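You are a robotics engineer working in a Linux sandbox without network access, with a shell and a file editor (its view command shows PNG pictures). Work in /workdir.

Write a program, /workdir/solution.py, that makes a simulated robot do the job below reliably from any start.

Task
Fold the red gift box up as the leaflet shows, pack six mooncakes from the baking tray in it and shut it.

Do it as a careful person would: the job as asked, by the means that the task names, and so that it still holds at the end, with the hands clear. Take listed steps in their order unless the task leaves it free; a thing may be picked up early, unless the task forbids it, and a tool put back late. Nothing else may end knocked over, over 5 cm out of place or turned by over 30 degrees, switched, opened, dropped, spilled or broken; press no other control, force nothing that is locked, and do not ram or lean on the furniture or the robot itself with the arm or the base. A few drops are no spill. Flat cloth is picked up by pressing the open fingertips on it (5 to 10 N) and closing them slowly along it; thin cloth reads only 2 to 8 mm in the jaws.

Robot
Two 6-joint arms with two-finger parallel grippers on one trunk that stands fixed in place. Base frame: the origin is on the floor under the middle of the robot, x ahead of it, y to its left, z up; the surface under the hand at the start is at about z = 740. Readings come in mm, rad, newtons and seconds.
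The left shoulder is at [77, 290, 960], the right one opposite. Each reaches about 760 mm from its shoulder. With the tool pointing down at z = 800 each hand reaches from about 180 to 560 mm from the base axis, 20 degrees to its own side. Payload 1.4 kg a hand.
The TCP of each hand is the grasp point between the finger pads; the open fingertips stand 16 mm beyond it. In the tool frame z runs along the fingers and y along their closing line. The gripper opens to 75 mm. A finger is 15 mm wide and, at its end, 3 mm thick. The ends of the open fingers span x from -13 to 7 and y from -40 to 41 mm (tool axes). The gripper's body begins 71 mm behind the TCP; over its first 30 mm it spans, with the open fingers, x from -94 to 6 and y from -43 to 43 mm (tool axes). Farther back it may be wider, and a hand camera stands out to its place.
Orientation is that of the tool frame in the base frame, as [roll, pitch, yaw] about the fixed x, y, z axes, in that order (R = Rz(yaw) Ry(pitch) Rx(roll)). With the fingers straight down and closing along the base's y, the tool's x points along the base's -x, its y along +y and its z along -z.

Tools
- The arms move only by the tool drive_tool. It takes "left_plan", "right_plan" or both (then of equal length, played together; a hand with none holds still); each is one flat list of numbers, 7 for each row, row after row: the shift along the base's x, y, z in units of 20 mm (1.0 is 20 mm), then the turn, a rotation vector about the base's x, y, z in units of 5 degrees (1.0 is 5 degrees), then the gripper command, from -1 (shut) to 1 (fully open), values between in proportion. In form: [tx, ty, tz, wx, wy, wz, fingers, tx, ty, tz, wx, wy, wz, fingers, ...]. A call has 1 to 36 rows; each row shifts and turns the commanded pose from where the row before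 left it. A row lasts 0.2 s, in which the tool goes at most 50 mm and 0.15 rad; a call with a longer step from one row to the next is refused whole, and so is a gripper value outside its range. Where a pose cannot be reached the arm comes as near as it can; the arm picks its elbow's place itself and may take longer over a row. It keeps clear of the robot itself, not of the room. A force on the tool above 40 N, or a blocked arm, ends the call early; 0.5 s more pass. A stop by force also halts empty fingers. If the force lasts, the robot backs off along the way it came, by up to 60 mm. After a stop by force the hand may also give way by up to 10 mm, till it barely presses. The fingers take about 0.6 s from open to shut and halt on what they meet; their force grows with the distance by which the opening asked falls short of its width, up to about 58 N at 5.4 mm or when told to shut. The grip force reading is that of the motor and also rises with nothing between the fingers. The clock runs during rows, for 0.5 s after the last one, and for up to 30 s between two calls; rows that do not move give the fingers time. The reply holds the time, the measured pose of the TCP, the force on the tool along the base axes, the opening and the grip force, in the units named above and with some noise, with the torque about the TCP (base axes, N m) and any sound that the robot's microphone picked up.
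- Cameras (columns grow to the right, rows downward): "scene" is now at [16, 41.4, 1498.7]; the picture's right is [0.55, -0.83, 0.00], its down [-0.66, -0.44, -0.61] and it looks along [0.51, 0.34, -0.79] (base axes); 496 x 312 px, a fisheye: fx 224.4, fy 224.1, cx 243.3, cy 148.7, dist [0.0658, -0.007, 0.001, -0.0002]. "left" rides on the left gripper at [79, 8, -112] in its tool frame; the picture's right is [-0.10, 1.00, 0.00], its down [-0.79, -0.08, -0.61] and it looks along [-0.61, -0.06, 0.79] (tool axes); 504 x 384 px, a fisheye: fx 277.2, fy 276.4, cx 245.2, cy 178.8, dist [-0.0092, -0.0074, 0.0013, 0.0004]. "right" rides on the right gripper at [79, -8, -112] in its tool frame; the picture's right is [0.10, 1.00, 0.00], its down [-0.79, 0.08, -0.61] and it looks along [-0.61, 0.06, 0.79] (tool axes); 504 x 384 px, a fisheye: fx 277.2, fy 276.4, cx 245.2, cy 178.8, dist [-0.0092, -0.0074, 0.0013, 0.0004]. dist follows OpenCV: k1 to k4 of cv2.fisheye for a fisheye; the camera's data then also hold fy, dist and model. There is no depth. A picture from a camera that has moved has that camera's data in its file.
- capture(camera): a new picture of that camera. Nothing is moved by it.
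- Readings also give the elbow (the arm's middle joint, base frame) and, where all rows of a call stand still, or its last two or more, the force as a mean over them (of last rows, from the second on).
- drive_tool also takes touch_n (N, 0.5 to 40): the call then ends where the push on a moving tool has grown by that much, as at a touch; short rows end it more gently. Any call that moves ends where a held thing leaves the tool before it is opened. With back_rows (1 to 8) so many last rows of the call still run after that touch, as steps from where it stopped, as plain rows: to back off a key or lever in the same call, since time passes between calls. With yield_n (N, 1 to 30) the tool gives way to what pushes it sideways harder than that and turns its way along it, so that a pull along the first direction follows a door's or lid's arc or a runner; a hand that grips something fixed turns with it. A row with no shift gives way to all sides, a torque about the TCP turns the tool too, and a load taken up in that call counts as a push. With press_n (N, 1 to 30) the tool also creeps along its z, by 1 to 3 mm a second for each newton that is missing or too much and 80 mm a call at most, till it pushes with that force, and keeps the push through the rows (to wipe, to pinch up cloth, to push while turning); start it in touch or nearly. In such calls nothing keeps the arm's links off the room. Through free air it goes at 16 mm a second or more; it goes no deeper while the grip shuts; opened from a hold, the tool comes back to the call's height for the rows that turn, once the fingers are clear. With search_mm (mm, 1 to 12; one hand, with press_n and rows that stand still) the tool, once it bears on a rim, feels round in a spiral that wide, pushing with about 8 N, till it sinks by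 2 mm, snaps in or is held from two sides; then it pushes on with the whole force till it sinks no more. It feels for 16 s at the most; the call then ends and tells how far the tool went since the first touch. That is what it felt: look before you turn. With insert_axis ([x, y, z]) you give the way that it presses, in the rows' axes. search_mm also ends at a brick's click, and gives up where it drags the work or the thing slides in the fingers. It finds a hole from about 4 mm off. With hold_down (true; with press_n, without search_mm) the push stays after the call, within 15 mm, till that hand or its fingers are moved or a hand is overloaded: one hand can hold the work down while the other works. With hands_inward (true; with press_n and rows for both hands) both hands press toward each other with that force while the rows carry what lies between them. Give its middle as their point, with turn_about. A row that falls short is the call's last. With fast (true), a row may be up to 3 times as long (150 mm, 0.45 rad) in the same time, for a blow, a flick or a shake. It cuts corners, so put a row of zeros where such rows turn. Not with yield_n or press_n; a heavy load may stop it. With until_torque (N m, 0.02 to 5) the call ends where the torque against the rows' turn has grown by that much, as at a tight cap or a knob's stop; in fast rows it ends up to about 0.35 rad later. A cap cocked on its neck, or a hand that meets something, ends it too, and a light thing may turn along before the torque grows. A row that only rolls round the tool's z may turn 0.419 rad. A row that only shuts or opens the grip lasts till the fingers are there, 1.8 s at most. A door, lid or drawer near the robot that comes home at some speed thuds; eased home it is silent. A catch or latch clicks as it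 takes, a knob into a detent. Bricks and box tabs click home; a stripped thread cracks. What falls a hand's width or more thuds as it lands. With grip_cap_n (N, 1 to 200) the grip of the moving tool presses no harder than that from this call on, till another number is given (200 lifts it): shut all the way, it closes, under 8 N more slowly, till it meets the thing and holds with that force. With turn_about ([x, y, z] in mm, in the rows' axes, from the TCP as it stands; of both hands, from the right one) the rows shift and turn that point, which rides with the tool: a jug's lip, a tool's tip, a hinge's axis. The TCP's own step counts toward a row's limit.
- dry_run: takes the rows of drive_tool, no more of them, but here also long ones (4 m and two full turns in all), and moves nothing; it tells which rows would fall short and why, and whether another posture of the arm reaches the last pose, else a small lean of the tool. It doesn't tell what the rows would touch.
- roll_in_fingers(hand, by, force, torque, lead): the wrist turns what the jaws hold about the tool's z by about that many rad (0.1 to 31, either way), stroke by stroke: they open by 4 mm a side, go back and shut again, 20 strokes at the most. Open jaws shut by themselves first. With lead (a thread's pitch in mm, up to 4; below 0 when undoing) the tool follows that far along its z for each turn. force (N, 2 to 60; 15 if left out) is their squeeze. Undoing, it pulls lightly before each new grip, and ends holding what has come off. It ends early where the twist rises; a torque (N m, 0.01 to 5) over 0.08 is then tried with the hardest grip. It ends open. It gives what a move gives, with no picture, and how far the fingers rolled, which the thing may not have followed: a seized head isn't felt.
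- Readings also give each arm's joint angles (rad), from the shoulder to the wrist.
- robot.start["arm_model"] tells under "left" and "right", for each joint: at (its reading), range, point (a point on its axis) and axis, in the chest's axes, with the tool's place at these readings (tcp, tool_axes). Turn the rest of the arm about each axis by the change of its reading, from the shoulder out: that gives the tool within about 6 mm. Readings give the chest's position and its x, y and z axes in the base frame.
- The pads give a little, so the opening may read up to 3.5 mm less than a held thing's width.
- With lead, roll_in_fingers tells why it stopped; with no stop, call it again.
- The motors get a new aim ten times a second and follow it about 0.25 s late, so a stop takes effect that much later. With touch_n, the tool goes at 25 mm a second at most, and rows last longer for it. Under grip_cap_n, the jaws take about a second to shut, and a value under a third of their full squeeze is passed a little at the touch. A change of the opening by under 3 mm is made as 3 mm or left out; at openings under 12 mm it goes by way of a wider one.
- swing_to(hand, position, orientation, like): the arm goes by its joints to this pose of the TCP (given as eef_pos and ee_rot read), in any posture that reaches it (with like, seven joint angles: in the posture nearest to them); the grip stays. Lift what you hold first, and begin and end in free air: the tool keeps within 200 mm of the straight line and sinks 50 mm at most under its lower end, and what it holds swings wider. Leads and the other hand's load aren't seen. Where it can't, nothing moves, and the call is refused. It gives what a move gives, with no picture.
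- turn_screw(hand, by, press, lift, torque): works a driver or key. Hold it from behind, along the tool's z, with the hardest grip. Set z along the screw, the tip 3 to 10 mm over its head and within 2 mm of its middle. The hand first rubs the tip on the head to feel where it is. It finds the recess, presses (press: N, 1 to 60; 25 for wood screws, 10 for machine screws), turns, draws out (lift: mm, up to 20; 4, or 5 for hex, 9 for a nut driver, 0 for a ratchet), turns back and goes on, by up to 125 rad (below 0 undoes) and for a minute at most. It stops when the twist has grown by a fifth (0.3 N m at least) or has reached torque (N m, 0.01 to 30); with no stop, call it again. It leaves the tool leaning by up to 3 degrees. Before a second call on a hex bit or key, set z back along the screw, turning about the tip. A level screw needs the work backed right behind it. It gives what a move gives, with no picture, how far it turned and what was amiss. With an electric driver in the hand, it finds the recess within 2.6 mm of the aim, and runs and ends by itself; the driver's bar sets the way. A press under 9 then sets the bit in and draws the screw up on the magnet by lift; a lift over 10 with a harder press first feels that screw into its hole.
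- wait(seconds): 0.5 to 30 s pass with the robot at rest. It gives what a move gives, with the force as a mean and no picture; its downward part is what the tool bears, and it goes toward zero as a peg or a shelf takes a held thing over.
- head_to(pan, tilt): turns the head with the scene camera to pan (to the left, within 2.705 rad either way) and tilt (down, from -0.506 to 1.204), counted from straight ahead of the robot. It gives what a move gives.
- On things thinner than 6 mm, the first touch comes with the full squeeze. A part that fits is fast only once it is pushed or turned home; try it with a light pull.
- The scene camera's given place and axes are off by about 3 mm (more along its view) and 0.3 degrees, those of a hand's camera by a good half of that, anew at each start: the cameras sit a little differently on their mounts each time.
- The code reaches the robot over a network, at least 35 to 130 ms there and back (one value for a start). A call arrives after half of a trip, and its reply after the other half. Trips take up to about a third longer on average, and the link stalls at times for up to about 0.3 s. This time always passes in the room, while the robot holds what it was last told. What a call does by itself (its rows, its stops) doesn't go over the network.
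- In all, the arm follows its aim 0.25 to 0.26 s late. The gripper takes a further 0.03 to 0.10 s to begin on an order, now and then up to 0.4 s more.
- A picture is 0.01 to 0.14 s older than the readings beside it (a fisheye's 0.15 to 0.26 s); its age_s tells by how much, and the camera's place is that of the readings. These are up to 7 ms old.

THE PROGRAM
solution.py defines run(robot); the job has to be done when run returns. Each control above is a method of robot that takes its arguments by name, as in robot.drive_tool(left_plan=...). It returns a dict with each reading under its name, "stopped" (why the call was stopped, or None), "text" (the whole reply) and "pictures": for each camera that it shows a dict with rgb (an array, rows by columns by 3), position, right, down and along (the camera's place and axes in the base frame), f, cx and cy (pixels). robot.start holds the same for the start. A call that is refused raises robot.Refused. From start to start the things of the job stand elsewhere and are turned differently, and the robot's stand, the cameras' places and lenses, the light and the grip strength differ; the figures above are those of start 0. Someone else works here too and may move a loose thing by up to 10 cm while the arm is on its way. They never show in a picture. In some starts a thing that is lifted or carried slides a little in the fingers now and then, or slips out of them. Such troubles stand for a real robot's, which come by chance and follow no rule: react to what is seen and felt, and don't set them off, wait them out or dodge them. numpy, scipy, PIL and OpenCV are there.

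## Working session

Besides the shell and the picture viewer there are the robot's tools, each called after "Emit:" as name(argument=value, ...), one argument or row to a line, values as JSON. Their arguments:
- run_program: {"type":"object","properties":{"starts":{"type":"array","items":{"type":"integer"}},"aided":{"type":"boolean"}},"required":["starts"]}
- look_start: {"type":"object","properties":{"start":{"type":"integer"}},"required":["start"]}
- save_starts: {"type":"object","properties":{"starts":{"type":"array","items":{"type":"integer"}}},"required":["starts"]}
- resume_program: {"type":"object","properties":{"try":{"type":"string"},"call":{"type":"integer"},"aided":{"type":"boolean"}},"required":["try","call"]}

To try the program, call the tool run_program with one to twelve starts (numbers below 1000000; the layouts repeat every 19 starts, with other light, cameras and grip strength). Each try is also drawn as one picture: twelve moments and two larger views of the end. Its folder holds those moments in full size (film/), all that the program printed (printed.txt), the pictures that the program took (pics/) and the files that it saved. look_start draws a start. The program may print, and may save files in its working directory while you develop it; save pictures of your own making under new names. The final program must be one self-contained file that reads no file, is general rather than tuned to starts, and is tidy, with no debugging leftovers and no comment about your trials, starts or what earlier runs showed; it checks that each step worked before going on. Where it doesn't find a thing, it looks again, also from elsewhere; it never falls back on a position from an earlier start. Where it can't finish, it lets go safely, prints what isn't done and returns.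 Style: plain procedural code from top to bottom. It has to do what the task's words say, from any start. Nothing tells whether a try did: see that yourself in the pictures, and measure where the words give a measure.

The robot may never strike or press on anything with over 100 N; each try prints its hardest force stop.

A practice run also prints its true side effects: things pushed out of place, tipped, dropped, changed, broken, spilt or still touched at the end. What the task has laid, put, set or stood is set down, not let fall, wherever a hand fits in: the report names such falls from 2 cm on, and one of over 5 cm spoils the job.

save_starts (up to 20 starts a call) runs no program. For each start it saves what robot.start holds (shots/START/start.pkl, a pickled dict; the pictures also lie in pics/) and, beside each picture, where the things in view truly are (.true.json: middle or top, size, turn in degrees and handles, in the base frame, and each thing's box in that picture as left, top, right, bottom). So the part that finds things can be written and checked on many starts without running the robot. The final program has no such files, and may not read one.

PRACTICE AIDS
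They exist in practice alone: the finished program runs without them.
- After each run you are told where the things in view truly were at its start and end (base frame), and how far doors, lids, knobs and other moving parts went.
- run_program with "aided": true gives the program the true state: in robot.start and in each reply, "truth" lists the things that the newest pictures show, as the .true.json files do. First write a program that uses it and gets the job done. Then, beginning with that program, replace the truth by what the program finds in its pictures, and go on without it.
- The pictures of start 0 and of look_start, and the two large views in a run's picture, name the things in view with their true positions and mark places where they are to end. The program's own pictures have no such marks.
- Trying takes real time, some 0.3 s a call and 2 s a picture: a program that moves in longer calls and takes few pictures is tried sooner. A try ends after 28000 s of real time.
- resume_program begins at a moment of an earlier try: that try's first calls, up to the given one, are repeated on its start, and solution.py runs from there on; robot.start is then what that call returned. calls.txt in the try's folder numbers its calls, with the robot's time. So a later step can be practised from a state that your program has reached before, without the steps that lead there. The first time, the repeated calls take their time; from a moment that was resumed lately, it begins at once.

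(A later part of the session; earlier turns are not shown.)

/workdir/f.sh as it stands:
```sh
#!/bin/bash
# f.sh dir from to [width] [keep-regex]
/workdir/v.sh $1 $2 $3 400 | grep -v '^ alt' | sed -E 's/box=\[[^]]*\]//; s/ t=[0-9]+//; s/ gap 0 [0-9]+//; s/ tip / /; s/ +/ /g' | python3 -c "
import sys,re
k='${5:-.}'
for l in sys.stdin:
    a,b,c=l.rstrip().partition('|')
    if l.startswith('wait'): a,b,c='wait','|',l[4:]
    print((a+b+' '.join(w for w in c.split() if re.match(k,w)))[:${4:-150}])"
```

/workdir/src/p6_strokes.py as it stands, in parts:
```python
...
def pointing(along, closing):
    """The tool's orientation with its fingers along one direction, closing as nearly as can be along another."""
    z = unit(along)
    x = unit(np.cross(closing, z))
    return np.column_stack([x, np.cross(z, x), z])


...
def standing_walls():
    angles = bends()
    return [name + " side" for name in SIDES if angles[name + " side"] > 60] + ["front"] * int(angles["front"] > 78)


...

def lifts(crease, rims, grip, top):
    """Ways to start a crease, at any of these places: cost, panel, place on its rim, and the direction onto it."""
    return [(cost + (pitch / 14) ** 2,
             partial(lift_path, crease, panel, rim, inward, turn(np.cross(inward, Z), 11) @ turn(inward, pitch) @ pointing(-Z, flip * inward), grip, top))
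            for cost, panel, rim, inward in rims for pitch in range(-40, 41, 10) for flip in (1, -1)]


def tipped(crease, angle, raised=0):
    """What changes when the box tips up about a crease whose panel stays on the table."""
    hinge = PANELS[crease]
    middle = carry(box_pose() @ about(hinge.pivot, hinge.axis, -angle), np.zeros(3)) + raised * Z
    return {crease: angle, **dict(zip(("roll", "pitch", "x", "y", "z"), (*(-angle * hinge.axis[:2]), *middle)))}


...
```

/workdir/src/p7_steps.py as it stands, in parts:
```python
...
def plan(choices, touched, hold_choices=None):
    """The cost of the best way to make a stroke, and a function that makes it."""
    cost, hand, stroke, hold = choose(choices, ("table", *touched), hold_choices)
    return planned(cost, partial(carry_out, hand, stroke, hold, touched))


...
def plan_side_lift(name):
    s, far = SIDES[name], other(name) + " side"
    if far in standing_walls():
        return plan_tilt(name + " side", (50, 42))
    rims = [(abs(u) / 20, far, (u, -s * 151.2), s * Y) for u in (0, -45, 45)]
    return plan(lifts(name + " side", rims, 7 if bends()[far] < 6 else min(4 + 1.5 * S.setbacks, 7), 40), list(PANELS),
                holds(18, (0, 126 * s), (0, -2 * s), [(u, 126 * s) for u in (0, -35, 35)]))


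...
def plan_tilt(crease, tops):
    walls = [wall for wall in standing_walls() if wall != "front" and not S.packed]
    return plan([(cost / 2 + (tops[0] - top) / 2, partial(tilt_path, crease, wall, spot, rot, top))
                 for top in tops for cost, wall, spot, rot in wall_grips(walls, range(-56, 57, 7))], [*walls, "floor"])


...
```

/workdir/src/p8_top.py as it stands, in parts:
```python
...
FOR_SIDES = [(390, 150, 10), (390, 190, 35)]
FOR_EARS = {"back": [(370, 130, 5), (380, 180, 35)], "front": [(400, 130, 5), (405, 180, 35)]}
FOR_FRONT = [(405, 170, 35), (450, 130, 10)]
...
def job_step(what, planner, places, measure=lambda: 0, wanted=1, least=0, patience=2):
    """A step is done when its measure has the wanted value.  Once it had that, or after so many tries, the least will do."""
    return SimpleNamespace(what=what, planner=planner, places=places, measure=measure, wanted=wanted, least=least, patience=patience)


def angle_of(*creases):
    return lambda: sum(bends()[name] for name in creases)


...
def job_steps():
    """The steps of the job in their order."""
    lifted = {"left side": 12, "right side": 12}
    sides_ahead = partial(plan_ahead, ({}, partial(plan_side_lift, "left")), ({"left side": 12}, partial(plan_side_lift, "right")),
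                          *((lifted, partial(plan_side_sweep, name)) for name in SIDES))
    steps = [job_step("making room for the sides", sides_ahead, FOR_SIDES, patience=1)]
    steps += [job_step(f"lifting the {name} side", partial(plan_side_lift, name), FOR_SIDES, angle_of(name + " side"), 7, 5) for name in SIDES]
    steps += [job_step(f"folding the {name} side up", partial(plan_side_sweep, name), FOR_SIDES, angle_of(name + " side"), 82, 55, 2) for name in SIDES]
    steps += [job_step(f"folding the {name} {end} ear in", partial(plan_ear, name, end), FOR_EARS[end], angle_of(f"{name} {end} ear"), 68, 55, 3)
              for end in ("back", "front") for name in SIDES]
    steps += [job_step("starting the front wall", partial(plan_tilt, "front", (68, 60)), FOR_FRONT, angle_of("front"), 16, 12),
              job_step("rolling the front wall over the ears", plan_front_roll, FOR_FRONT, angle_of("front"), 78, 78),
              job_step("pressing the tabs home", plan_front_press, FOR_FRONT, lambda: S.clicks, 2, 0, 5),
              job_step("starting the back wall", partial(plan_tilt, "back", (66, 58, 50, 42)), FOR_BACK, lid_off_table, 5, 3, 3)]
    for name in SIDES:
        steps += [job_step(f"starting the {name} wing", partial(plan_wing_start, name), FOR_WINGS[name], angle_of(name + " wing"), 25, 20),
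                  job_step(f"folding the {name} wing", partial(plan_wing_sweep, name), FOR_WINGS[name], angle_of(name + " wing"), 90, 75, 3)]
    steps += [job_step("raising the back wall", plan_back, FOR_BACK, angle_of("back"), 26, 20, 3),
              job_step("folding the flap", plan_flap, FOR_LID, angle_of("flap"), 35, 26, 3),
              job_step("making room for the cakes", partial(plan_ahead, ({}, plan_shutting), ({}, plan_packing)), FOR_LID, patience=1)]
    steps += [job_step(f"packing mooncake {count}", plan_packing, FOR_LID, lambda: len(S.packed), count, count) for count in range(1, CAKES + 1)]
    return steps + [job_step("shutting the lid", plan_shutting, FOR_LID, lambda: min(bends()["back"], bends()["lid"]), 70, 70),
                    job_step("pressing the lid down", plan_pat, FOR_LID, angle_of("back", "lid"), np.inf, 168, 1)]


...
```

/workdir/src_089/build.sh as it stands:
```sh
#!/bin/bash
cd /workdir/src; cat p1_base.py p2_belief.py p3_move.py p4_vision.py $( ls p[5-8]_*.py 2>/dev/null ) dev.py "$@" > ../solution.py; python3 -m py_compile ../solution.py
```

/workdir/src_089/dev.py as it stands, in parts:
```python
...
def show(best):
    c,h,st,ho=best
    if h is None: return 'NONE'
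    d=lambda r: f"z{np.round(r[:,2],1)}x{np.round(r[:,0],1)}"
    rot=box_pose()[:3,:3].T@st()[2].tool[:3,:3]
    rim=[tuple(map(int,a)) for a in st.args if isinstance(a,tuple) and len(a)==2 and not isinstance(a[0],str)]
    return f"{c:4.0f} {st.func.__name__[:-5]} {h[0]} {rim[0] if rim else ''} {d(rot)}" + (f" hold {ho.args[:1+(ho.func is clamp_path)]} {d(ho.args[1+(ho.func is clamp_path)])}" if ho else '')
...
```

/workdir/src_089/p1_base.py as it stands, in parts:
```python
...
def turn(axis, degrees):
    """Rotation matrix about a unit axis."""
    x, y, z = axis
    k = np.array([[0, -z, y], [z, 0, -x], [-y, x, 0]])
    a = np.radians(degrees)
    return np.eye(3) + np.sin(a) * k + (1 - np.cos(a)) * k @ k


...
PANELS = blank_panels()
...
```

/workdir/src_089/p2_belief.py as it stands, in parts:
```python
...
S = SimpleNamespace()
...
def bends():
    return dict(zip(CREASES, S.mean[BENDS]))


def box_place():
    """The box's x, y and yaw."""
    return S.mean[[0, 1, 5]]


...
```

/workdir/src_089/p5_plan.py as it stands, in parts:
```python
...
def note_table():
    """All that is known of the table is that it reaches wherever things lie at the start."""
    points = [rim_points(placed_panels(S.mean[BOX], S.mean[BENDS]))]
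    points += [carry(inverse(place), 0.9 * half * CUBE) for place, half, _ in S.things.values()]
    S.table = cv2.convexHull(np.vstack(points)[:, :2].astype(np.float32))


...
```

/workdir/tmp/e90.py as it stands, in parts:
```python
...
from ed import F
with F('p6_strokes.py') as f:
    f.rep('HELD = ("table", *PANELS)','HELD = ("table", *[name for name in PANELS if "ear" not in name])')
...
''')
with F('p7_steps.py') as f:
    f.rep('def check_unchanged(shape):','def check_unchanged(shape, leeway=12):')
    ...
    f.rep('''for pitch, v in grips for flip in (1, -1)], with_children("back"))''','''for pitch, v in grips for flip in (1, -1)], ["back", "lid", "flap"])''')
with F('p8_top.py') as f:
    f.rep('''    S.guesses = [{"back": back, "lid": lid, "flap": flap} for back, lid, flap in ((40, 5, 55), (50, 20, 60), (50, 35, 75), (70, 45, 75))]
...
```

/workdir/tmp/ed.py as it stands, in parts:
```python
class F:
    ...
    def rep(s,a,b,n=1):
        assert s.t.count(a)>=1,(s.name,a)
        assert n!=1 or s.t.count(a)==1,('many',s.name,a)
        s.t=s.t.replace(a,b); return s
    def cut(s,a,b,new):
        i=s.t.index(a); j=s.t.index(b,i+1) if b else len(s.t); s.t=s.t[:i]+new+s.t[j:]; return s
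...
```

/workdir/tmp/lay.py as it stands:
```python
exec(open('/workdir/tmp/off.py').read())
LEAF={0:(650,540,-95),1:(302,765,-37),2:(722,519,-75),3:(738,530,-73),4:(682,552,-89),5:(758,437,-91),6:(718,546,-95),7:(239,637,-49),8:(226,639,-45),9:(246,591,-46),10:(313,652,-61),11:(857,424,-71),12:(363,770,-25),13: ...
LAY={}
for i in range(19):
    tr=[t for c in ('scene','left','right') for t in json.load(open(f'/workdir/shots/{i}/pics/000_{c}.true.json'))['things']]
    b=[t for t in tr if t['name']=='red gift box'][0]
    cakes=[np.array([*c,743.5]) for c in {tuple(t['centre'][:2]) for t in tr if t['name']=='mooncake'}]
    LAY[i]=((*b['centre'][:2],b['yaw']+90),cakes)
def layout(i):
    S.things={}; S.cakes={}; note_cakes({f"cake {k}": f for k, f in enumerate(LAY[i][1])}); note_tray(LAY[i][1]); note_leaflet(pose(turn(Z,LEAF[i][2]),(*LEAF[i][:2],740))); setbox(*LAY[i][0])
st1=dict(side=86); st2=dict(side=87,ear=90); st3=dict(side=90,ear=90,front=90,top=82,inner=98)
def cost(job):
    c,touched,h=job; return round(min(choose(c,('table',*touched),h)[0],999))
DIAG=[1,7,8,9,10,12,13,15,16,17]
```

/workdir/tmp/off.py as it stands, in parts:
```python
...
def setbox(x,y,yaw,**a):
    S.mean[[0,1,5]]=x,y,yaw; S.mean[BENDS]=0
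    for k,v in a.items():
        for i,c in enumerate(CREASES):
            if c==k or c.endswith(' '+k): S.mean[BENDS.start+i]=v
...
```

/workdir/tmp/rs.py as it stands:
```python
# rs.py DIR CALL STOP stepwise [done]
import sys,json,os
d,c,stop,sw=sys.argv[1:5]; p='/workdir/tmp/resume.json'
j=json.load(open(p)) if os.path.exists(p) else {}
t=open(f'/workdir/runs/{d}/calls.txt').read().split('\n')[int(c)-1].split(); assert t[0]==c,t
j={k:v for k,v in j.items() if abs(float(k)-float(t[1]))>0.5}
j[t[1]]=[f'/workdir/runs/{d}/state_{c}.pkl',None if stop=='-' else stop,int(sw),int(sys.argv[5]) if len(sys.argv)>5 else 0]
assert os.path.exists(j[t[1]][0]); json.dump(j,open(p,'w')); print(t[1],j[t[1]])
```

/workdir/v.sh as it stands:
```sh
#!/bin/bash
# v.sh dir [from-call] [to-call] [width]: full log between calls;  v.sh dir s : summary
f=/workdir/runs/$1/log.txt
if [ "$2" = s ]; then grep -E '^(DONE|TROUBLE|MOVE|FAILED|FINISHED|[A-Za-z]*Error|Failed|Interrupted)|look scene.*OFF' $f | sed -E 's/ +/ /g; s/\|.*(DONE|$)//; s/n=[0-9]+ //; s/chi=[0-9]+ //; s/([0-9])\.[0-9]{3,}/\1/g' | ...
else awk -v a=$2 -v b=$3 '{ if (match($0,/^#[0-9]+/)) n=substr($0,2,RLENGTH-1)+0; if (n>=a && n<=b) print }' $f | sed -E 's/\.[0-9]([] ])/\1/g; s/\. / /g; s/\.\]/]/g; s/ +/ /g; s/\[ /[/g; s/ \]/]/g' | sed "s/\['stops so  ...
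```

View /workdir/runs/091_start27/film.png

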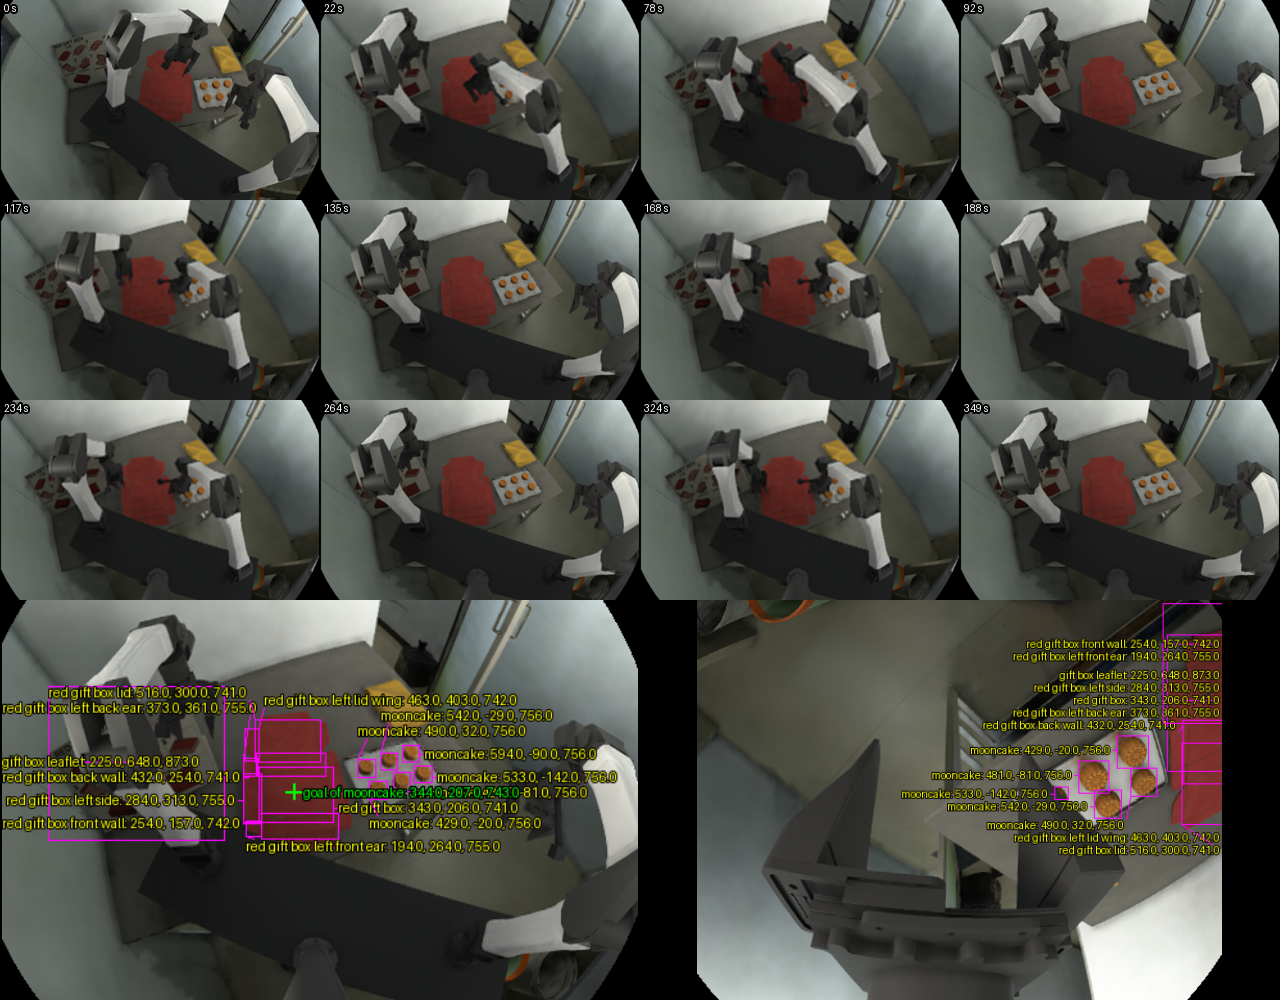

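```bash
cd /workdir; cat tmp/dream.py; cat tmp/off.py 2>/dev/null || cat off.py; nproc; grep -l "tilt" runs/*/log.txt | while read f; do grep -A3 '===== lifting the' $f | grep -H --label=$f 'PLAN.*tilt'; done | cut -c1-120 | tail
```

```text
exec(open('/workdir/tmp/lay.py').read())
import time
OUT=[]
VERB=os.environ.get('V')
def log(*a):
    if a[0]=='=====': OUT.append('\n  '+''.join(w[0] for w in a[1].split() if w not in('the','a')) if VERB else ' '+''.join(w[0] for w in a[1].split() if w not in('the','a')))
    elif a[0]=='MOVE': OUT.append(f'[>{tuple(map(int,a[2]))}]')
    elif a[0]=='TROUBLE': OUT.append('!!'); raise Failed('x')
    elif VERB and a[0]=='   place': OUT.append(f' {tuple(map(int,a[1]))}:{a[2]}+{a[3]}')
def carry_out(hand,stroke,hold,touched):
    ch=dict(stroke()[-1].angles); kind=stroke.func.__name__
    if hold: [ch.pop(k,0) for k in hold()[-1].angles]
    if kind=='tilt_path' and 'back' in ch: ch['back']=8
    if kind=='twist_path' and 'back' in ch: ch['back']=33
    if kind=='press_path': S.clicks+=1
    if kind in('drag_path','shove_path','shift_path'): OUT.append(kind[:3]+hand[0]+(str(tuple(int(v) for v in ch.values()))+f'c{cramped(ch):.0f}'))
    S.mean=S.mean.copy(); expect(ch,1)
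def pack_cake(hand,stroke,name,slot):
    OUT.append(f'{hand[0]}{np.degrees(np.arccos(-stroke()[0].tool[2,2])):.0f}'); S.packed += [slot] * (slot != WAYSIDE); note_cakes({**{each: foot for each, foot in S.cakes.items() if each != name}, **({name: carry(box_pose(), (*slot, CARD))} if slot == WAYSIDE else {})})
def shut_lid(*a): expect({'back':88,'lid':80},1)
def find_box(*a): pass
def find_loose_cakes(*a): pass
def checkpoint(*a): pass
_mr=make_room_for
def make_room_for(p,pl):
    s=_mr(p,pl); OUT.append(f':{s.cost:.0f}'); return s
S.view=None
for i in map(int,sys.argv[1:]):
    S.packed=[]; S.setbacks=0; S.clicks=0; S.finished=set(); S.tries=Counter(); layout(i); note_table(); OUT.clear(); t=time.time()
    try: work_through(job_steps())
    except Failed: pass
    print(i,tuple(map(int,LAY[i][0])),''.join(OUT),f'{time.time()-t:.0f}s',flush=True)
import sys, os, time, pickle
os.chdir('/workdir/tmp')
exec(open('/workdir/solution.py').read())
class Fake:
    start = pickle.load(open('/workdir/shots/3/start.pkl','rb'))
begin(Fake)
def setbox(x,y,yaw,**a):
    S.mean[[0,1,5]]=x,y,yaw; S.mean[BENDS]=0
    for k,v in a.items():
        for i,c in enumerate(CREASES):
            if c==k or c.endswith(' '+k): S.mean[BENDS.start+i]=v
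from collections import Counter
def why(hand, path, touched):
    arm=S.arm[hand]; q=joints_for(arm,np.array([p.tool for p in path]))
    low = np.maximum(arm.range[:, 0], (-180, -180, 25, -180, 10, -180)); high = np.minimum(arm.range[:, 1], (180, 180, 180, 180, 170, 180))
    m=np.stack([q-low,high-q])
    if m.min()<5:
        i=np.unravel_index(m.argmin(),m.shape); return f"J{i[2]+1}{'-+'[i[0]]}", m.min()-5
    names=["table",*PANELS,*S.things]; worst=(99,)
    for k,p in enumerate(path):
        c=arm_spheres(hand,p.tool[None],p.width)
        blocks=[block(pose(place=(0, 0, TABLE - 500)), (4000, 4000, 1000)), *box_blocks(p.angles), *S.things.values()]
        g=distances(c,blocks)[0]; near=[n in touched for n in names]; g[:FINGER_ENDS,near]=np.inf; g[:50,near]+=8
        i=np.unravel_index(g.argmin(),g.shape); part='tip' if i[0]<34 else 'fing' if i[0]<50 else 'body' if i[0]<71 else 'cam' if i[0]<74 else 'link'
        worst=min(worst,(g.min(),f'{names[i[1]]}/{part}@{k}'))
        a=aim_for(hand,q[k],0,p.push); ca=arm_spheres(hand,a[None],p.width)
        worst=min(worst,(distances(c,BODY)[:,:-3].min()-5,f'plate@{k}'),(distances(ca,BODY)[:,:-3].min()-8,f'plateaim@{k}'),(room_from_robot(c)-4.9,'self'),(room_from_robot(ca)-7.9,'selfaim'))
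        if slack(arm,joints_for(arm,a))<1.5: return 'aimslack',0
    return ('ok ' if worst[0]>=2 else '')+worst[1], worst[0]
def WHY(job):
    S.blocks={}
    for h in HANDS:
        c=Counter(); best={}
        for cost,st in job[0]:
            r,v=why(h,st(),('table',*job[1])); c[r]+=1; best[r]=max(best.get(r,-999),v)
        print('     ',h,*[f"{k}:{n},{round(float(np.min(best[k])))}" for k,n in sorted(c.items(),key=lambda e:-best[e[0]])[:5]])
def T(name,job,w=False):
    t=time.time(); c,touched,h=job; b=choose(c,('table',*touched),h); print('  ',name,show(b),round(time.time()-t,1))
    if w: WHY(job)
    return b
def load(p): load_state(Fake,'/workdir/runs/'+p+'.pkl')
def why_steered(stroke,touched):
    stages=stroke(repeat(ROTATIONS))
    for hand in HANDS:
        arm=S.arm[hand]; out=[]
        for point in stages:
            spare = slack(arm, joints_for(arm, point.tool)); own = point.cost + (1 + ROTATIONS[:, 2, 2]) * 25
            index = np.flatnonzero((spare > 7) & (own < 30))
            if len(index)==0: out.append(f'0/{(spare>7).sum()}'); continue
            centres = arm_spheres(hand, point.tool[index], point.gap)
            room = np.minimum(room_from_things(centres, point.angles, touched), room_from_robot(centres) - 12)
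            out.append(f'{(room>3).sum()}/{len(index)}')
        print('    ',hand,' '.join(out))
def why_hold(job, n=6):
    c,touched,hs=job; S.blocks={}; out=[]
    for hand in HANDS:
        held=[(hc,h,review(other(hand),h(),HELD)) for hc,h in hs]; held=[x for x in held if x[2]]
        for cost,st in c:
            w=review(hand,st(),('table',*touched))
            if not w: continue
            best=max(((min(apart(a,b[-1:]).min() for a,b in zip(w.spheres,r.spheres)),i) for i,(hc,h,r) in enumerate(held)),default=None)
            if best: out.append((round(best[0]),round(min(room_from_things(held[best[1]][2].spheres[0][-1:],p.angles,HELD).min() for p in w.path)),show((cost,hand,st,held[best[1]][1]))))
    for o in sorted(out,reverse=True)[:n]: print('    ',*o)
import json, glob
class Shot:
    def __init__(s, st): s.start = st
    def capture(s, camera): return s.start
def start_view(i, cam='scene'):
    st = pickle.load(open(f'/workdir/shots/{i}/start.pkl','rb')); begin(Shot(st))
    return take_picture(cam), json.load(open(f'/workdir/shots/{i}/pics/000_{cam}.true.json'))['things']
2
```

```bash
cd /workdir; cat tmp/lay.py | head -20; cat > tmp/t90.py <<'EOF'
exec(open('/workdir/tmp/lay.py').read())
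for i in range(19):
    S.packed=[]; S.setbacks=0; layout(i); note_table(); out=[]
    p0=box_place().copy()
    for pl in (p0,)+tuple(FOR_SIDES):
        setbox(*pl,**{'left side':88,'left front ear':-15,'left back ear':-15})
        st=plan_side_lift('right'); out.append(f"{st.cost:.0f}"+(st.make.args[0][0]+str(st.make.args[1].args[-1]) if np.isfinite(st.cost) else ''))
    print(i,tuple(map(int,p0)),*out,flush=True)
EOF
OMP_NUM_THREADS=1 python3 tmp/t90.py
```

```text
exec(open('/workdir/tmp/off.py').read())
LEAF={0:(650,540,-95),1:(302,765,-37),2:(722,519,-75),3:(738,530,-73),4:(682,552,-89),5:(758,437,-91),6:(718,546,-95),7:(239,637,-49),8:(226,639,-45),9:(246,591,-46),10:(313,652,-61),11:(857,424,-71),12:(363,770,-25),13:(282,681,-57),14:(759,443,-81),15:(366,664,-29),16:(303,655,-51),17:(419,703,-40),18:(730,468,-85)}
LAY={}
for i in range(19):
    tr=[t for c in ('scene','left','right') for t in json.load(open(f'/workdir/shots/{i}/pics/000_{c}.true.json'))['things']]
    b=[t for t in tr if t['name']=='red gift box'][0]
    cakes=[np.array([*c,743.5]) for c in {tuple(t['centre'][:2]) for t in tr if t['name']=='mooncake'}]
    LAY[i]=((*b['centre'][:2],b['yaw']+90),cakes)
def layout(i):
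    S.things={}; S.cakes={}; note_cakes({f"cake {k}": f for k, f in enumerate(LAY[i][1])}); note_tray(LAY[i][1]); note_leaflet(pose(turn(Z,LEAF[i][2]),(*LEAF[i][:2],740))); setbox(*LAY[i][0])
st1=dict(side=86); st2=dict(side=87,ear=90); st3=dict(side=90,ear=90,front=90,top=82,inner=98)
def cost(job):
    c,touched,h=job; return round(min(choose(c,('table',*touched),h)[0],999))
DIAG=[1,7,8,9,10,12,13,15,16,17]
0 (405, 160, 5) 4l50 8l42 inf
1 (365, 271, 16) 1l50 8l42 inf
2 (438, 181, 18) 6l42 8l42 inf
3 (357, 171, 8) 5l50 8l42 inf
4 (414, 167, -17) 1l50 8l42 inf
5 (460, 164, 27) 22l42 8l42 inf
6 (407, 161, -7) 1l50 8l42 inf
7 (279, 132, 54) inf 8l42 inf
8 (344, 203, 30) inf 8l42 inf
9 (385, 110, 65) 5r50 8l42 inf
10 (348, 223, 18) 7l42 8l42 inf
11 (423, 166, 16) 5l42 8l42 inf
12 (353, 246, 40) inf 8l42 inf
13 (252, 163, 36) inf 8l42 inf
14 (370, 162, -25) 3l50 8l42 inf
15 (295, 119, 51) inf 8l42 inf
16 (284, 142, 40) inf 8l42 inf
17 (395, 232, 44) 29l42 8l42 inf
18 (373, 197, 16) 5l42 8l42 inf
```

```bash
cd /workdir/src; cat > /workdir/tmp/e91.py <<'EOF'
import sys; sys.path.insert(0,'/workdir/tmp')
from ed import F
with F('p6_strokes.py') as f:
    f.cut('def lifts(crease, rims, grip, top):','def tipped(','''def lifts(crease, rims, grip, leans):
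    """Ways to start a crease, at any of these places: cost, panel, place on its rim, and the direction onto it.  The
    more the finger leans under the rim, the less it needs friction."""
    return [(cost + (pitch / 14) ** 2 + leans[0] - lean,
             partial(lift_path, crease, panel, rim, inward, turn(np.cross(inward, Z), lean) @ turn(inward, pitch) @ pointing(-Z, flip * inward), grip, 40))
            for cost, panel, rim, inward in rims for lean in leans for pitch in range(-40, 41, 10) for flip in (1, -1)]


''')
with F('p7_steps.py') as f:
    f.rep('''    return plan(lifts(name + " side", rims, 7 if bends()[far] < 6 else min(4 + 1.5 * S.setbacks, 7), 40), list(PANELS),''',
'''    grip, leans = (7, (11,)) if bends()[far] < 6 else (4.5, (23, 17, 11))
    return plan(lifts(name + " side", rims, grip, leans), list(PANELS),''')
with F('p8_top.py') as f:
    f.cut('    steps += [job_step(f"lifting the {name} side"','    steps += [job_step(f"folding the {name} {end} ear in"','''    steps += [job_step("lifting the left side", partial(plan_side_lift, "left"), FOR_SIDES, angle_of("left side"), 7, 5),
              job_step("lifting the right side", partial(plan_side_lift, "right"), FOR_SIDES, angle_of("right side"), 7, -np.inf),
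              job_step("folding the left side up", partial(plan_side_sweep, "left"), FOR_SIDES, angle_of("left side"), 82, 55),
              job_step("starting the right side", partial(plan_tilt, "right side", (50, 42)), FOR_TIPPING, angle_of("right side"), 7, 5),
              job_step("folding the right side up", partial(plan_side_sweep, "right"), FOR_SIDES, angle_of("right side"), 82, 55)]
''')
    f.rep('FOR_EARS =','FOR_TIPPING = [(390, 170, 0), (365, 250, 10)]\nFOR_EARS =')
with F('p7_steps.py') as f:
    f.rep('''    if far in standing_walls():
        return plan_tilt(name + " side", (50, 42))
''','')
EOF
python3 /workdir/tmp/e91.py && ./build.sh; cd /workdir; cat > tmp/t90.py <<'EOF'
exec(open('/workdir/tmp/lay.py').read())
for i in range(19):
    S.packed=[]; S.setbacks=0; layout(i); note_table(); out=[]
    p0=box_place().copy()
    for pl in (p0,)+(tuple(FOR_SIDES) if i==0 else ()):
        setbox(*pl,**{'left side':12})
        st=plan_side_lift('right'); out.append(f"{st.cost:.0f} "+(show((0,*st.make.args[:3]))[5:42] if np.isfinite(st.cost) else ''))
    print(i,tuple(map(int,p0)),*out,flush=True)
EOF
OMP_NUM_THREADS=1 python3 tmp/t90.py; python3 tmp/rs.py 089_start27 32 'folding the left side up' 1
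```

```text
0 (405, 160, 5) 0 lift l (0, 151) z[ 0.  -0.4 -0.9]x[-1 0 lift l (0, 151) z[ 0.  -0.4 -0.9]x[-1 4 lift l (45, 151) z[-0.  -0.4 -0.9]x[-
1 (365, 271, 16) 1 lift l (0, 151) z[ 0.  -0.4 -0.9]x[-1
2 (438, 181, 18) 4 lift l (0, 151) z[-0.  -0.4 -0.9]x[-1
3 (357, 171, 8) 2 lift l (0, 151) z[-0.  -0.4 -0.9]x[-1
4 (414, 167, -17) 3 lift l (0, 151) z[ 0.  -0.4 -0.9]x[-1
5 (460, 164, 27) 3 lift l (0, 151) z[ 0.  -0.4 -0.9]x[-1
6 (407, 161, -7) 0 lift l (0, 151) z[-0.  -0.4 -0.9]x[-1
7 (279, 132, 54) inf 
8 (344, 203, 30) 26 lift l (45, 151) z[-0.  -0.2 -1. ]x[-
9 (385, 110, 65) 20 lift l (45, 151) z[-0.5 -0.3 -0.8]x[-
10 (348, 223, 18) inf 
11 (423, 166, 16) 1 lift l (0, 151) z[ 0.  -0.4 -0.9]x[-1
12 (353, 246, 40) 17 lift l (45, 151) z[-0.3 -0.4 -0.9]x[-
13 (252, 163, 36) inf 
14 (370, 162, -25) 1 lift l (0, 151) z[-0.  -0.4 -0.9]x[-1
15 (295, 119, 51) inf 
16 (284, 142, 40) inf 
17 (395, 232, 44) 8 lift l (45, 151) z[-0.  -0.4 -0.9]x[-
18 (373, 197, 16) 3 lift l (0, 151) z[ 0.  -0.4 -0.9]x[-1
92.5 ['/workdir/runs/089_start27/state_32.pkl', 'folding the left side up', 1, 0]
```

Emit:
resume_program(
  try="089_start27",
  call=32,
  aided=true,
)

```text
start 27: the program ran to its end; ended at 183 s after 62 calls; force stops 0; side effects: none; picture: runs/092_start27/film.png
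truly, at the start (base frame, mm): red gift box middle [344.0, 203.0, 741.0], turned -60.0 degrees; mooncake middle [429.0, -20.0, 756.0], turned 57.0 degrees; red gift box inside top [345.0, 204.0, 743.0], turned -60.0 degrees; mooncake middle [490.0, 32.0, 756.0], turned 40.0 degrees; mooncake middle [542.0, -29.0, 756.0], turned 74.0 degrees; mooncake middle [533.0, -142.0, 756.0], turned 125.0 degrees; mooncake middle [481.0, -81.0, 756.0], turned 91.0 degrees; mooncake middle [594.0, -90.0, 756.0], turned 108.0 degrees; red gift box right side middle [407.0, 94.0, 741.0], turned to 0.0 degrees (shut 90.0, open 0.0); red gift box front wall middle [256.0, 153.0, 741.0], turned to -0.0 degrees (shut 90.0, open 0.0); red gift box back wall middle [432.0, 254.0, 741.0], turned to -0.0 degrees (shut 90.0, open 0.0); red gift box wall top middle [232.0, 139.0, 741.0], turned to -0.0 degrees (shut 90.0, open 0.0); red gift box right front ear middle [317.0, 43.0, 741.0], turned to -0.0 degrees (shut 90.0, open 0.0); red gift box right back ear middle [494.0, 144.0, 741.0], turned to 0.0 degrees (shut 90.0, open 0.0); red gift box inner wall middle [208.0, 126.0, 741.0], turned to -0.0 degrees (shut 90.0, open 0.0); red gift box left side middle [281.0, 313.0, 741.0], turned to 0.0 degrees (shut 90.0, open 0.0)
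truly, at the end (base frame, mm): red gift box middle [343.0, 204.0, 742.0], turned -61.0 degrees; mooncake middle [429.0, -20.0, 756.0], turned 57.0 degrees; red gift box inside top [344.0, 205.0, 743.0], turned -61.0 degrees; mooncake middle [490.0, 32.0, 756.0], turned 40.0 degrees; mooncake middle [542.0, -29.0, 756.0], turned 74.0 degrees; mooncake middle [533.0, -142.0, 756.0], turned 125.0 degrees; mooncake middle [481.0, -81.0, 756.0], turned 91.0 degrees; mooncake middle [594.0, -90.0, 756.0], turned 108.0 degrees; red gift box left back ear middle [370.0, 363.0, 748.0], turned to -0.1 degrees (shut 90.0, open 0.0); red gift box left side middle [282.0, 313.0, 748.0], turned to 15.7 degrees (shut 90.0, open 0.0); gift box leaflet middle [225.0, 648.0, 873.0], turned -42.0 degrees; red gift box left front ear middle [192.0, 263.0, 748.0], turned to -0.6 degrees (shut 90.0, open 0.0); red gift box left lid wing middle [461.0, 403.0, 742.0], turned to 1.1 degrees (shut 90.0, open 0.0); red gift box back wall middle [431.0, 254.0, 742.0], turned to 0.0 degrees (shut 90.0, open 0.0); red gift box lid middle [515.0, 301.0, 742.0], turned to -0.0 degrees (shut 90.0, open 0.0); red gift box front wall middle [255.0, 155.0, 742.0], turned to 0.9 degrees (shut 90.0, open 0.0)
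truly, parts that move: red gift box right side turns from 90 (shut) to 0 (open) degrees: 0 at the start, 0 to 13.1 on the way, 0 at the end; red gift box front wall turns from 90 (shut) to 0 (open) degrees: -0 at the start, -0 to 1.2 on the way, 0.9 at the end; red gift box back wall turns from 90 (shut) to 0 (open) degrees: -0 at the start, -0 to 3.6 on the way, 0 at the end; red gift box wall top turns from 90 (shut) to 0 (open) degrees: -0 at the start, -1.1 to -0 on the way, -1.1 at the end; red gift box right front ear turns from 90 (shut) to 0 (open) degrees: -0 at the start, -0 to 0.5 on the way, 0.5 at the end; red gift box right back ear turns from 90 (shut) to 0 (open) degrees: 0 at the start, 0 to 1.1 on the way, 1.1 at the end; red gift box inner wall turns from 90 (shut) to 0 (open) degrees: -0 at the start, -0.7 to -0 on the way, -0.7 at the end; red gift box left side turns from 90 (shut) to 0 (open) degrees: 0 at the start, 0 to 29.3 on the way, 15.7 at the end
```

```bash
cd /workdir; d=$(ls runs | tail -1); ./s.sh $d;  ./f.sh $d 32 58 150 '(rs|ls|back)='
```

```text
#0 lrs | ls=15 
#60 lrs |  
FINISHED
#33 r [1 -121 103] e [1 -1 2] [] F [-5 -1 -0] |
#34 look right n=155 ok=0.97 chi=3 mis=126 box [336 201 29] err [-6 -1 0] |
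#36 r [-4 -118 1] e [-4 2 -2] [] F [-0 -2 19] |
#37 l [44 140 71] e [-0 0 -1] [] F [0 0 0] gap 34 0 |
#38 look left n=112 ok=0.93 chi=1 mis=7157 box [337 201 29] err [-5 -1 0] |
#40 l [44 139 72] e [-1 0 -1] [] F [0 -0 -0] gap 34 0 |
#41 l [43 140 10] e [-1 0 -1] [] F [-0 0 1] gap 34 0 |
#42 l [43 139 3] e [-1 -0 0] [] F [-0 0 4] gap 34 0 |
#43 l [43 141 2] e [-1 1 -0] [] F [-0 0 7] gap 34 0 |
#44 l [43 136 2] e [-1 3 -0] [] F [-3 5 7] gap 34 1 |
#45 l [44 132 3] e [-0 -1 0] [] F [1 6 3] gap 34 2 |
#46 l [45 131 3] e [0 -2 0] [0] F [-1 5 0] gap 34 1 |rs=0
#47 l [45 130 16] e [0 -3 -0] [3] F [0 3 -2] gap 34 0 |rs=1 ls=20
#48 l [46 125 40] e [1 -5 1] [8] F [0 2 -2] gap 34 1 |rs=6 ls=23 back=2
#49 l [45 116 71] e [0 -7 0] [16] F [1 4 -2] gap 34 1 |rs=13 ls=27 back=4
#50 l [48 97 101] e [3 -14 -0] [24] F [1 0 -1] gap 34 0 |rs=0 ls=15
#51 l [52 71 126] e [7 -24 -4] [32] F [-3 2 -1] gap 34 0 |rs=0 ls=15
#52 l [51 49 149] e [6 -26 -8] [40] F [-4 3 -1] gap 34 0 |rs=0 ls=15
wait|rs=0 ls=15
#54 l [50 77 119] e [5 -23 -4] [30] F [0 -1 -0] gap 34 0 |rs=0 ls=15
#55 l [49 98 85] e [4 -20 -1] [20] F [2 -2 -0] gap 34 0 |rs=0 ls=15
#56 l [47 110 48] e [2 -19 1] [10] F [1 -1 1] gap 34 0 |rs=0 ls=15
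#57 l [42 144 44] e [-3 0 -1] [10] F [2 -1 0] gap 34 0 |rs=0 ls=15
#58 l [43 144 106] e [-1 -0 -0] [10] F [1 -0 -2] gap 34 0 |rs=0 ls=15
```

```bash
cd /workdir; python3 tmp/rs.py 089_start27 32 'folding the left back ear in' 0
```

```text
92.5 ['/workdir/runs/089_start27/state_32.pkl', 'folding the left back ear in', 0, 0]
```

Emit:
resume_program(
  try="089_start27",
  call=32,
  aided=true,
)

```text
start 27: the program ran to its end; ended at 421 s after 147 calls; force stops 1, the hardest at 40 N; side effects: none; picture: runs/093_start27/film.png
truly, at the start (base frame, mm): red gift box middle [344.0, 203.0, 741.0], turned -60.0 degrees; mooncake middle [429.0, -20.0, 756.0], turned 57.0 degrees; red gift box inside top [345.0, 204.0, 743.0], turned -60.0 degrees; mooncake middle [490.0, 32.0, 756.0], turned 40.0 degrees; mooncake middle [542.0, -29.0, 756.0], turned 74.0 degrees; mooncake middle [533.0, -142.0, 756.0], turned 125.0 degrees; mooncake middle [481.0, -81.0, 756.0], turned 91.0 degrees; mooncake middle [594.0, -90.0, 756.0], turned 108.0 degrees; red gift box right side middle [407.0, 94.0, 741.0], turned to 0.0 degrees (shut 90.0, open 0.0); red gift box front wall middle [256.0, 153.0, 741.0], turned to -0.0 degrees (shut 90.0, open 0.0); red gift box back wall middle [432.0, 254.0, 741.0], turned to -0.0 degrees (shut 90.0, open 0.0); red gift box wall top middle [232.0, 139.0, 741.0], turned to -0.0 degrees (shut 90.0, open 0.0); red gift box right front ear middle [317.0, 43.0, 741.0], turned to -0.0 degrees (shut 90.0, open 0.0); red gift box right back ear middle [494.0, 144.0, 741.0], turned to 0.0 degrees (shut 90.0, open 0.0); red gift box inner wall middle [208.0, 126.0, 741.0], turned to -0.0 degrees (shut 90.0, open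 0.0); red gift box left side middle [281.0, 313.0, 741.0], turned to 0.0 degrees (shut 90.0, open 0.0)
truly, at the end (base frame, mm): red gift box middle [367.0, 232.0, 742.0], turned -80.0 degrees; mooncake middle [431.0, -23.0, 756.0], turned 57.0 degrees; red gift box inside top [369.0, 232.0, 743.0], turned -80.0 degrees; mooncake middle [492.0, 28.0, 756.0], turned 40.0 degrees; mooncake middle [544.0, -33.0, 756.0], turned 74.0 degrees; mooncake middle [534.0, -146.0, 756.0], turned 125.0 degrees; mooncake middle [482.0, -85.0, 756.0], turned 91.0 degrees; mooncake middle [595.0, -94.0, 756.0], turned 108.0 degrees; red gift box left front ear middle [248.0, 324.0, 766.0], turned to -22.1 degrees (shut 90.0, open 0.0); red gift box left side middle [348.0, 332.0, 766.0], turned to 89.7 degrees (shut 90.0, open 0.0); red gift box left back ear middle [444.0, 360.0, 766.0], turned to -22.2 degrees (shut 90.0, open 0.0); gift box leaflet middle [225.0, 648.0, 873.0], turned -42.0 degrees; red gift box front wall middle [267.0, 213.0, 742.0], turned to 0.3 degrees (shut 90.0, open 0.0); red gift box wall top middle [240.0, 208.0, 742.0], turned to -0.1 degrees (shut 90.0, open 0.0); red gift box inner wall middle [213.0, 203.0, 742.0], turned to -0.3 degrees (shut 90.0, open 0.0); red gift box back wall middle [466.0, 250.0, 742.0], turned to -0.0 degrees (shut 90.0, open 0.0)
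truly, parts that move: red gift box right side turns from 90 (shut) to 0 (open) degrees: 0 at the start, 0 to 1.2 on the way, 0 at the end; red gift box front wall turns from 90 (shut) to 0 (open) degrees: -0 at the start, -0 to 0.9 on the way, 0.3 at the end; red gift box back wall turns from 90 (shut) to 0 (open) degrees: -0 at the start, -0.9 to 0.1 on the way, -0 at the end; red gift box wall top turns from 90 (shut) to 0 (open) degrees: -0 at the start, -1.1 to -0 on the way, -0.1 at the end; red gift box right front ear turns from 90 (shut) to 0 (open) degrees: -0 at the start, -0 to 1.1 on the way, 1.1 at the end; red gift box right back ear turns from 90 (shut) to 0 (open) degrees: 0 at the start, 0 to 1.4 on the way, 1.2 at the end; red gift box inner wall turns from 90 (shut) to 0 (open) degrees: -0 at the start, -0.7 to -0 on the way, -0.3 at the end; red gift box left side turns from 90 (shut) to 0 (open) degrees: 0 at the start, 0 to 150.3 on the way, 89.7 at the end
Broken off while lifting the right side: a stroke was cut short.
```

```bash
cd /workdir; d=$(ls runs | tail -1); ./s.sh $d; grep -E '^(MOVE|PLAN|   place)' runs/$d/log.txt | cut -c1-90
```

```text
#0 lrs !swcs@36 |  
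#39 lrs | ls=15 
#52 lrs |  
#68 flsu | ls=90 lbe=-22 lfe=-22 
#101 srs mv |  
#122 srs |  
#133 srs |  
#144 srs |  
#155 srs |  
#166 srs |  
FAILED
PLAN    0 lift l (45, 151) z[-0.  -0.2 -1. ]x[-1. -0.  0.] hold ((0, -126),) z[ 0.   0.2 -
PLAN    0 lift l (45, 151) z[-0.  -0.2 -1. ]x[-1. -0. -0.] hold ((0, -126),) z[ 0.   0.2 -
PLAN    0 lift l (45, 151) z[-0.  -0.2 -1. ]x[-1.  0.  0.] hold ((0, -126),) z[ 0.   0.2 -
PLAN    0 sweep l (0, 151) z[ 0.  0. -1.]x[-0.5 -0.9  0. ] hold ((-42, -66),) z[ 0.   0.2 
   place [365 250  10] 6 1.0
MOVE [341.  201.   26.7] [365 250  10] inf 0.0
PLAN    0 shift l (0, 122) z[-0. -0. -1.]x[-1.   0.1 -0. ]
PLAN    0 tilt l (15, 118) z[ 0.4  0.2 -0.9]x[-0.9  0.1 -0.4]
PLAN    0 tilt l (15, 118) z[ 0.4  0.2 -0.9]x[-0.9  0.1 -0.4]
PLAN    0 tilt l (35, 118) z[ 0.5  0.2 -0.9]x[-0.9  0.1 -0.5]
PLAN    0 tilt l (15, 118) z[ 0.4  0.2 -0.9]x[-0.9  0.1 -0.4]
PLAN    0 tilt l (15, 118) z[ 0.2  0.1 -1. ]x[-1.   0.  -0.2]
PLAN    0 tilt l (35, 118) z[ 0.4  0.2 -0.9]x[-0.9  0.1 -0.4]
```

```bash
cd /workdir; ./f.sh 093_start27 33 37 190 '(rs|ls|back)='; ./f.sh 093_start27 42 50 150 '(rs|ls|back)='; ./v.sh 093_start27 111 120 170
```

```text
#33 r [2 -121 104] e [2 -1 3] [] F [-6 -1 -0] |
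#34 look right n=154 ok=0.97 chi=3 mis=187 box [336 201 29] err [-6 -1 0] |
#36 r [-2 -121 2] e [-2 -1 -1] [] F [2 1 -0] stopped in row 10 (right hand): the force on the tool passed its limit at 40 N (the readings are from after the stop); the commanded pose is now 
TROUBLE a stroke was cut short
#37 r [-6 -133 63] e [-4 1 -8] [] F [-2 -0 -2] |
#43 r [-3 -117 1] e [-3 2 -2] [] F [3 -3 20] |
#44 l [43 140 72] e [-1 0 -0] [] F [-0 0 1] gap 34 0 |
#45 look left n=111 ok=0.93 chi=1 mis=7098 box [337 202 29] err [-5 -0 0] |
#47 l [42 141 2] e [-2 1 -0] [] F [-0 -0 4] gap 34 0 |
#48 l [51 49 149] e [6 -26 -8] [40] F [-4 3 -1] gap 34 0 |rs=0 ls=15
wait|rs=0 ls=15
#50 l [42 142 106] e [-2 -2 0] [10] F [-0 -0 -2] gap 34 0 |rs=0 ls=15
#112 t=274 l tip [-57 172 241] e [-1 -0 -1] [] F [-0 -0 -2] gap 74 0 | box=[370 245 742 11 0] 
#113 look scene n=228 ok=0.95 chi=1 mis=4490 box [364 243 11] err [-5 -1 0] | 
#111 look left n=127 ok=0.99 chi=8 mis=4673 box [363 243 11] err [-6 -1 0] | 
PLAN 0 tilt l (15, 118) z[0 0 -0]x[-0 0 -0]
#114 t=277 l tip [-18 103 101] e [-1 1 -0] [] F [0 0 1] gap 43 0 | box=[370 245 742 11 0] 
#115 look left n=147 ok=1.00 chi=0 mis=5171 box [363 243 11] err [-6 -1 0] | 
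#117 t=280 l tip [12 101 17] e [-2 -0 -0] [0, 90] F [-2 0 0] gap 43 0 | box=[370 245 742 11 0] ls=90 
#118 t=282 l tip [15 100 17] e [0 -0 -0] [0, 90] F [-1 -0 0] gap 2 59 | box=[370 242 742 11 0] ls=90 
#119 t=286 l tip [13 20 175] e [-1 4 2] [50, 90] F [-3 5 0] gap 2 59 | box=[376 201 838 11 40] ls=101 
wait box=[376 201 838 11 40] ls=101
```

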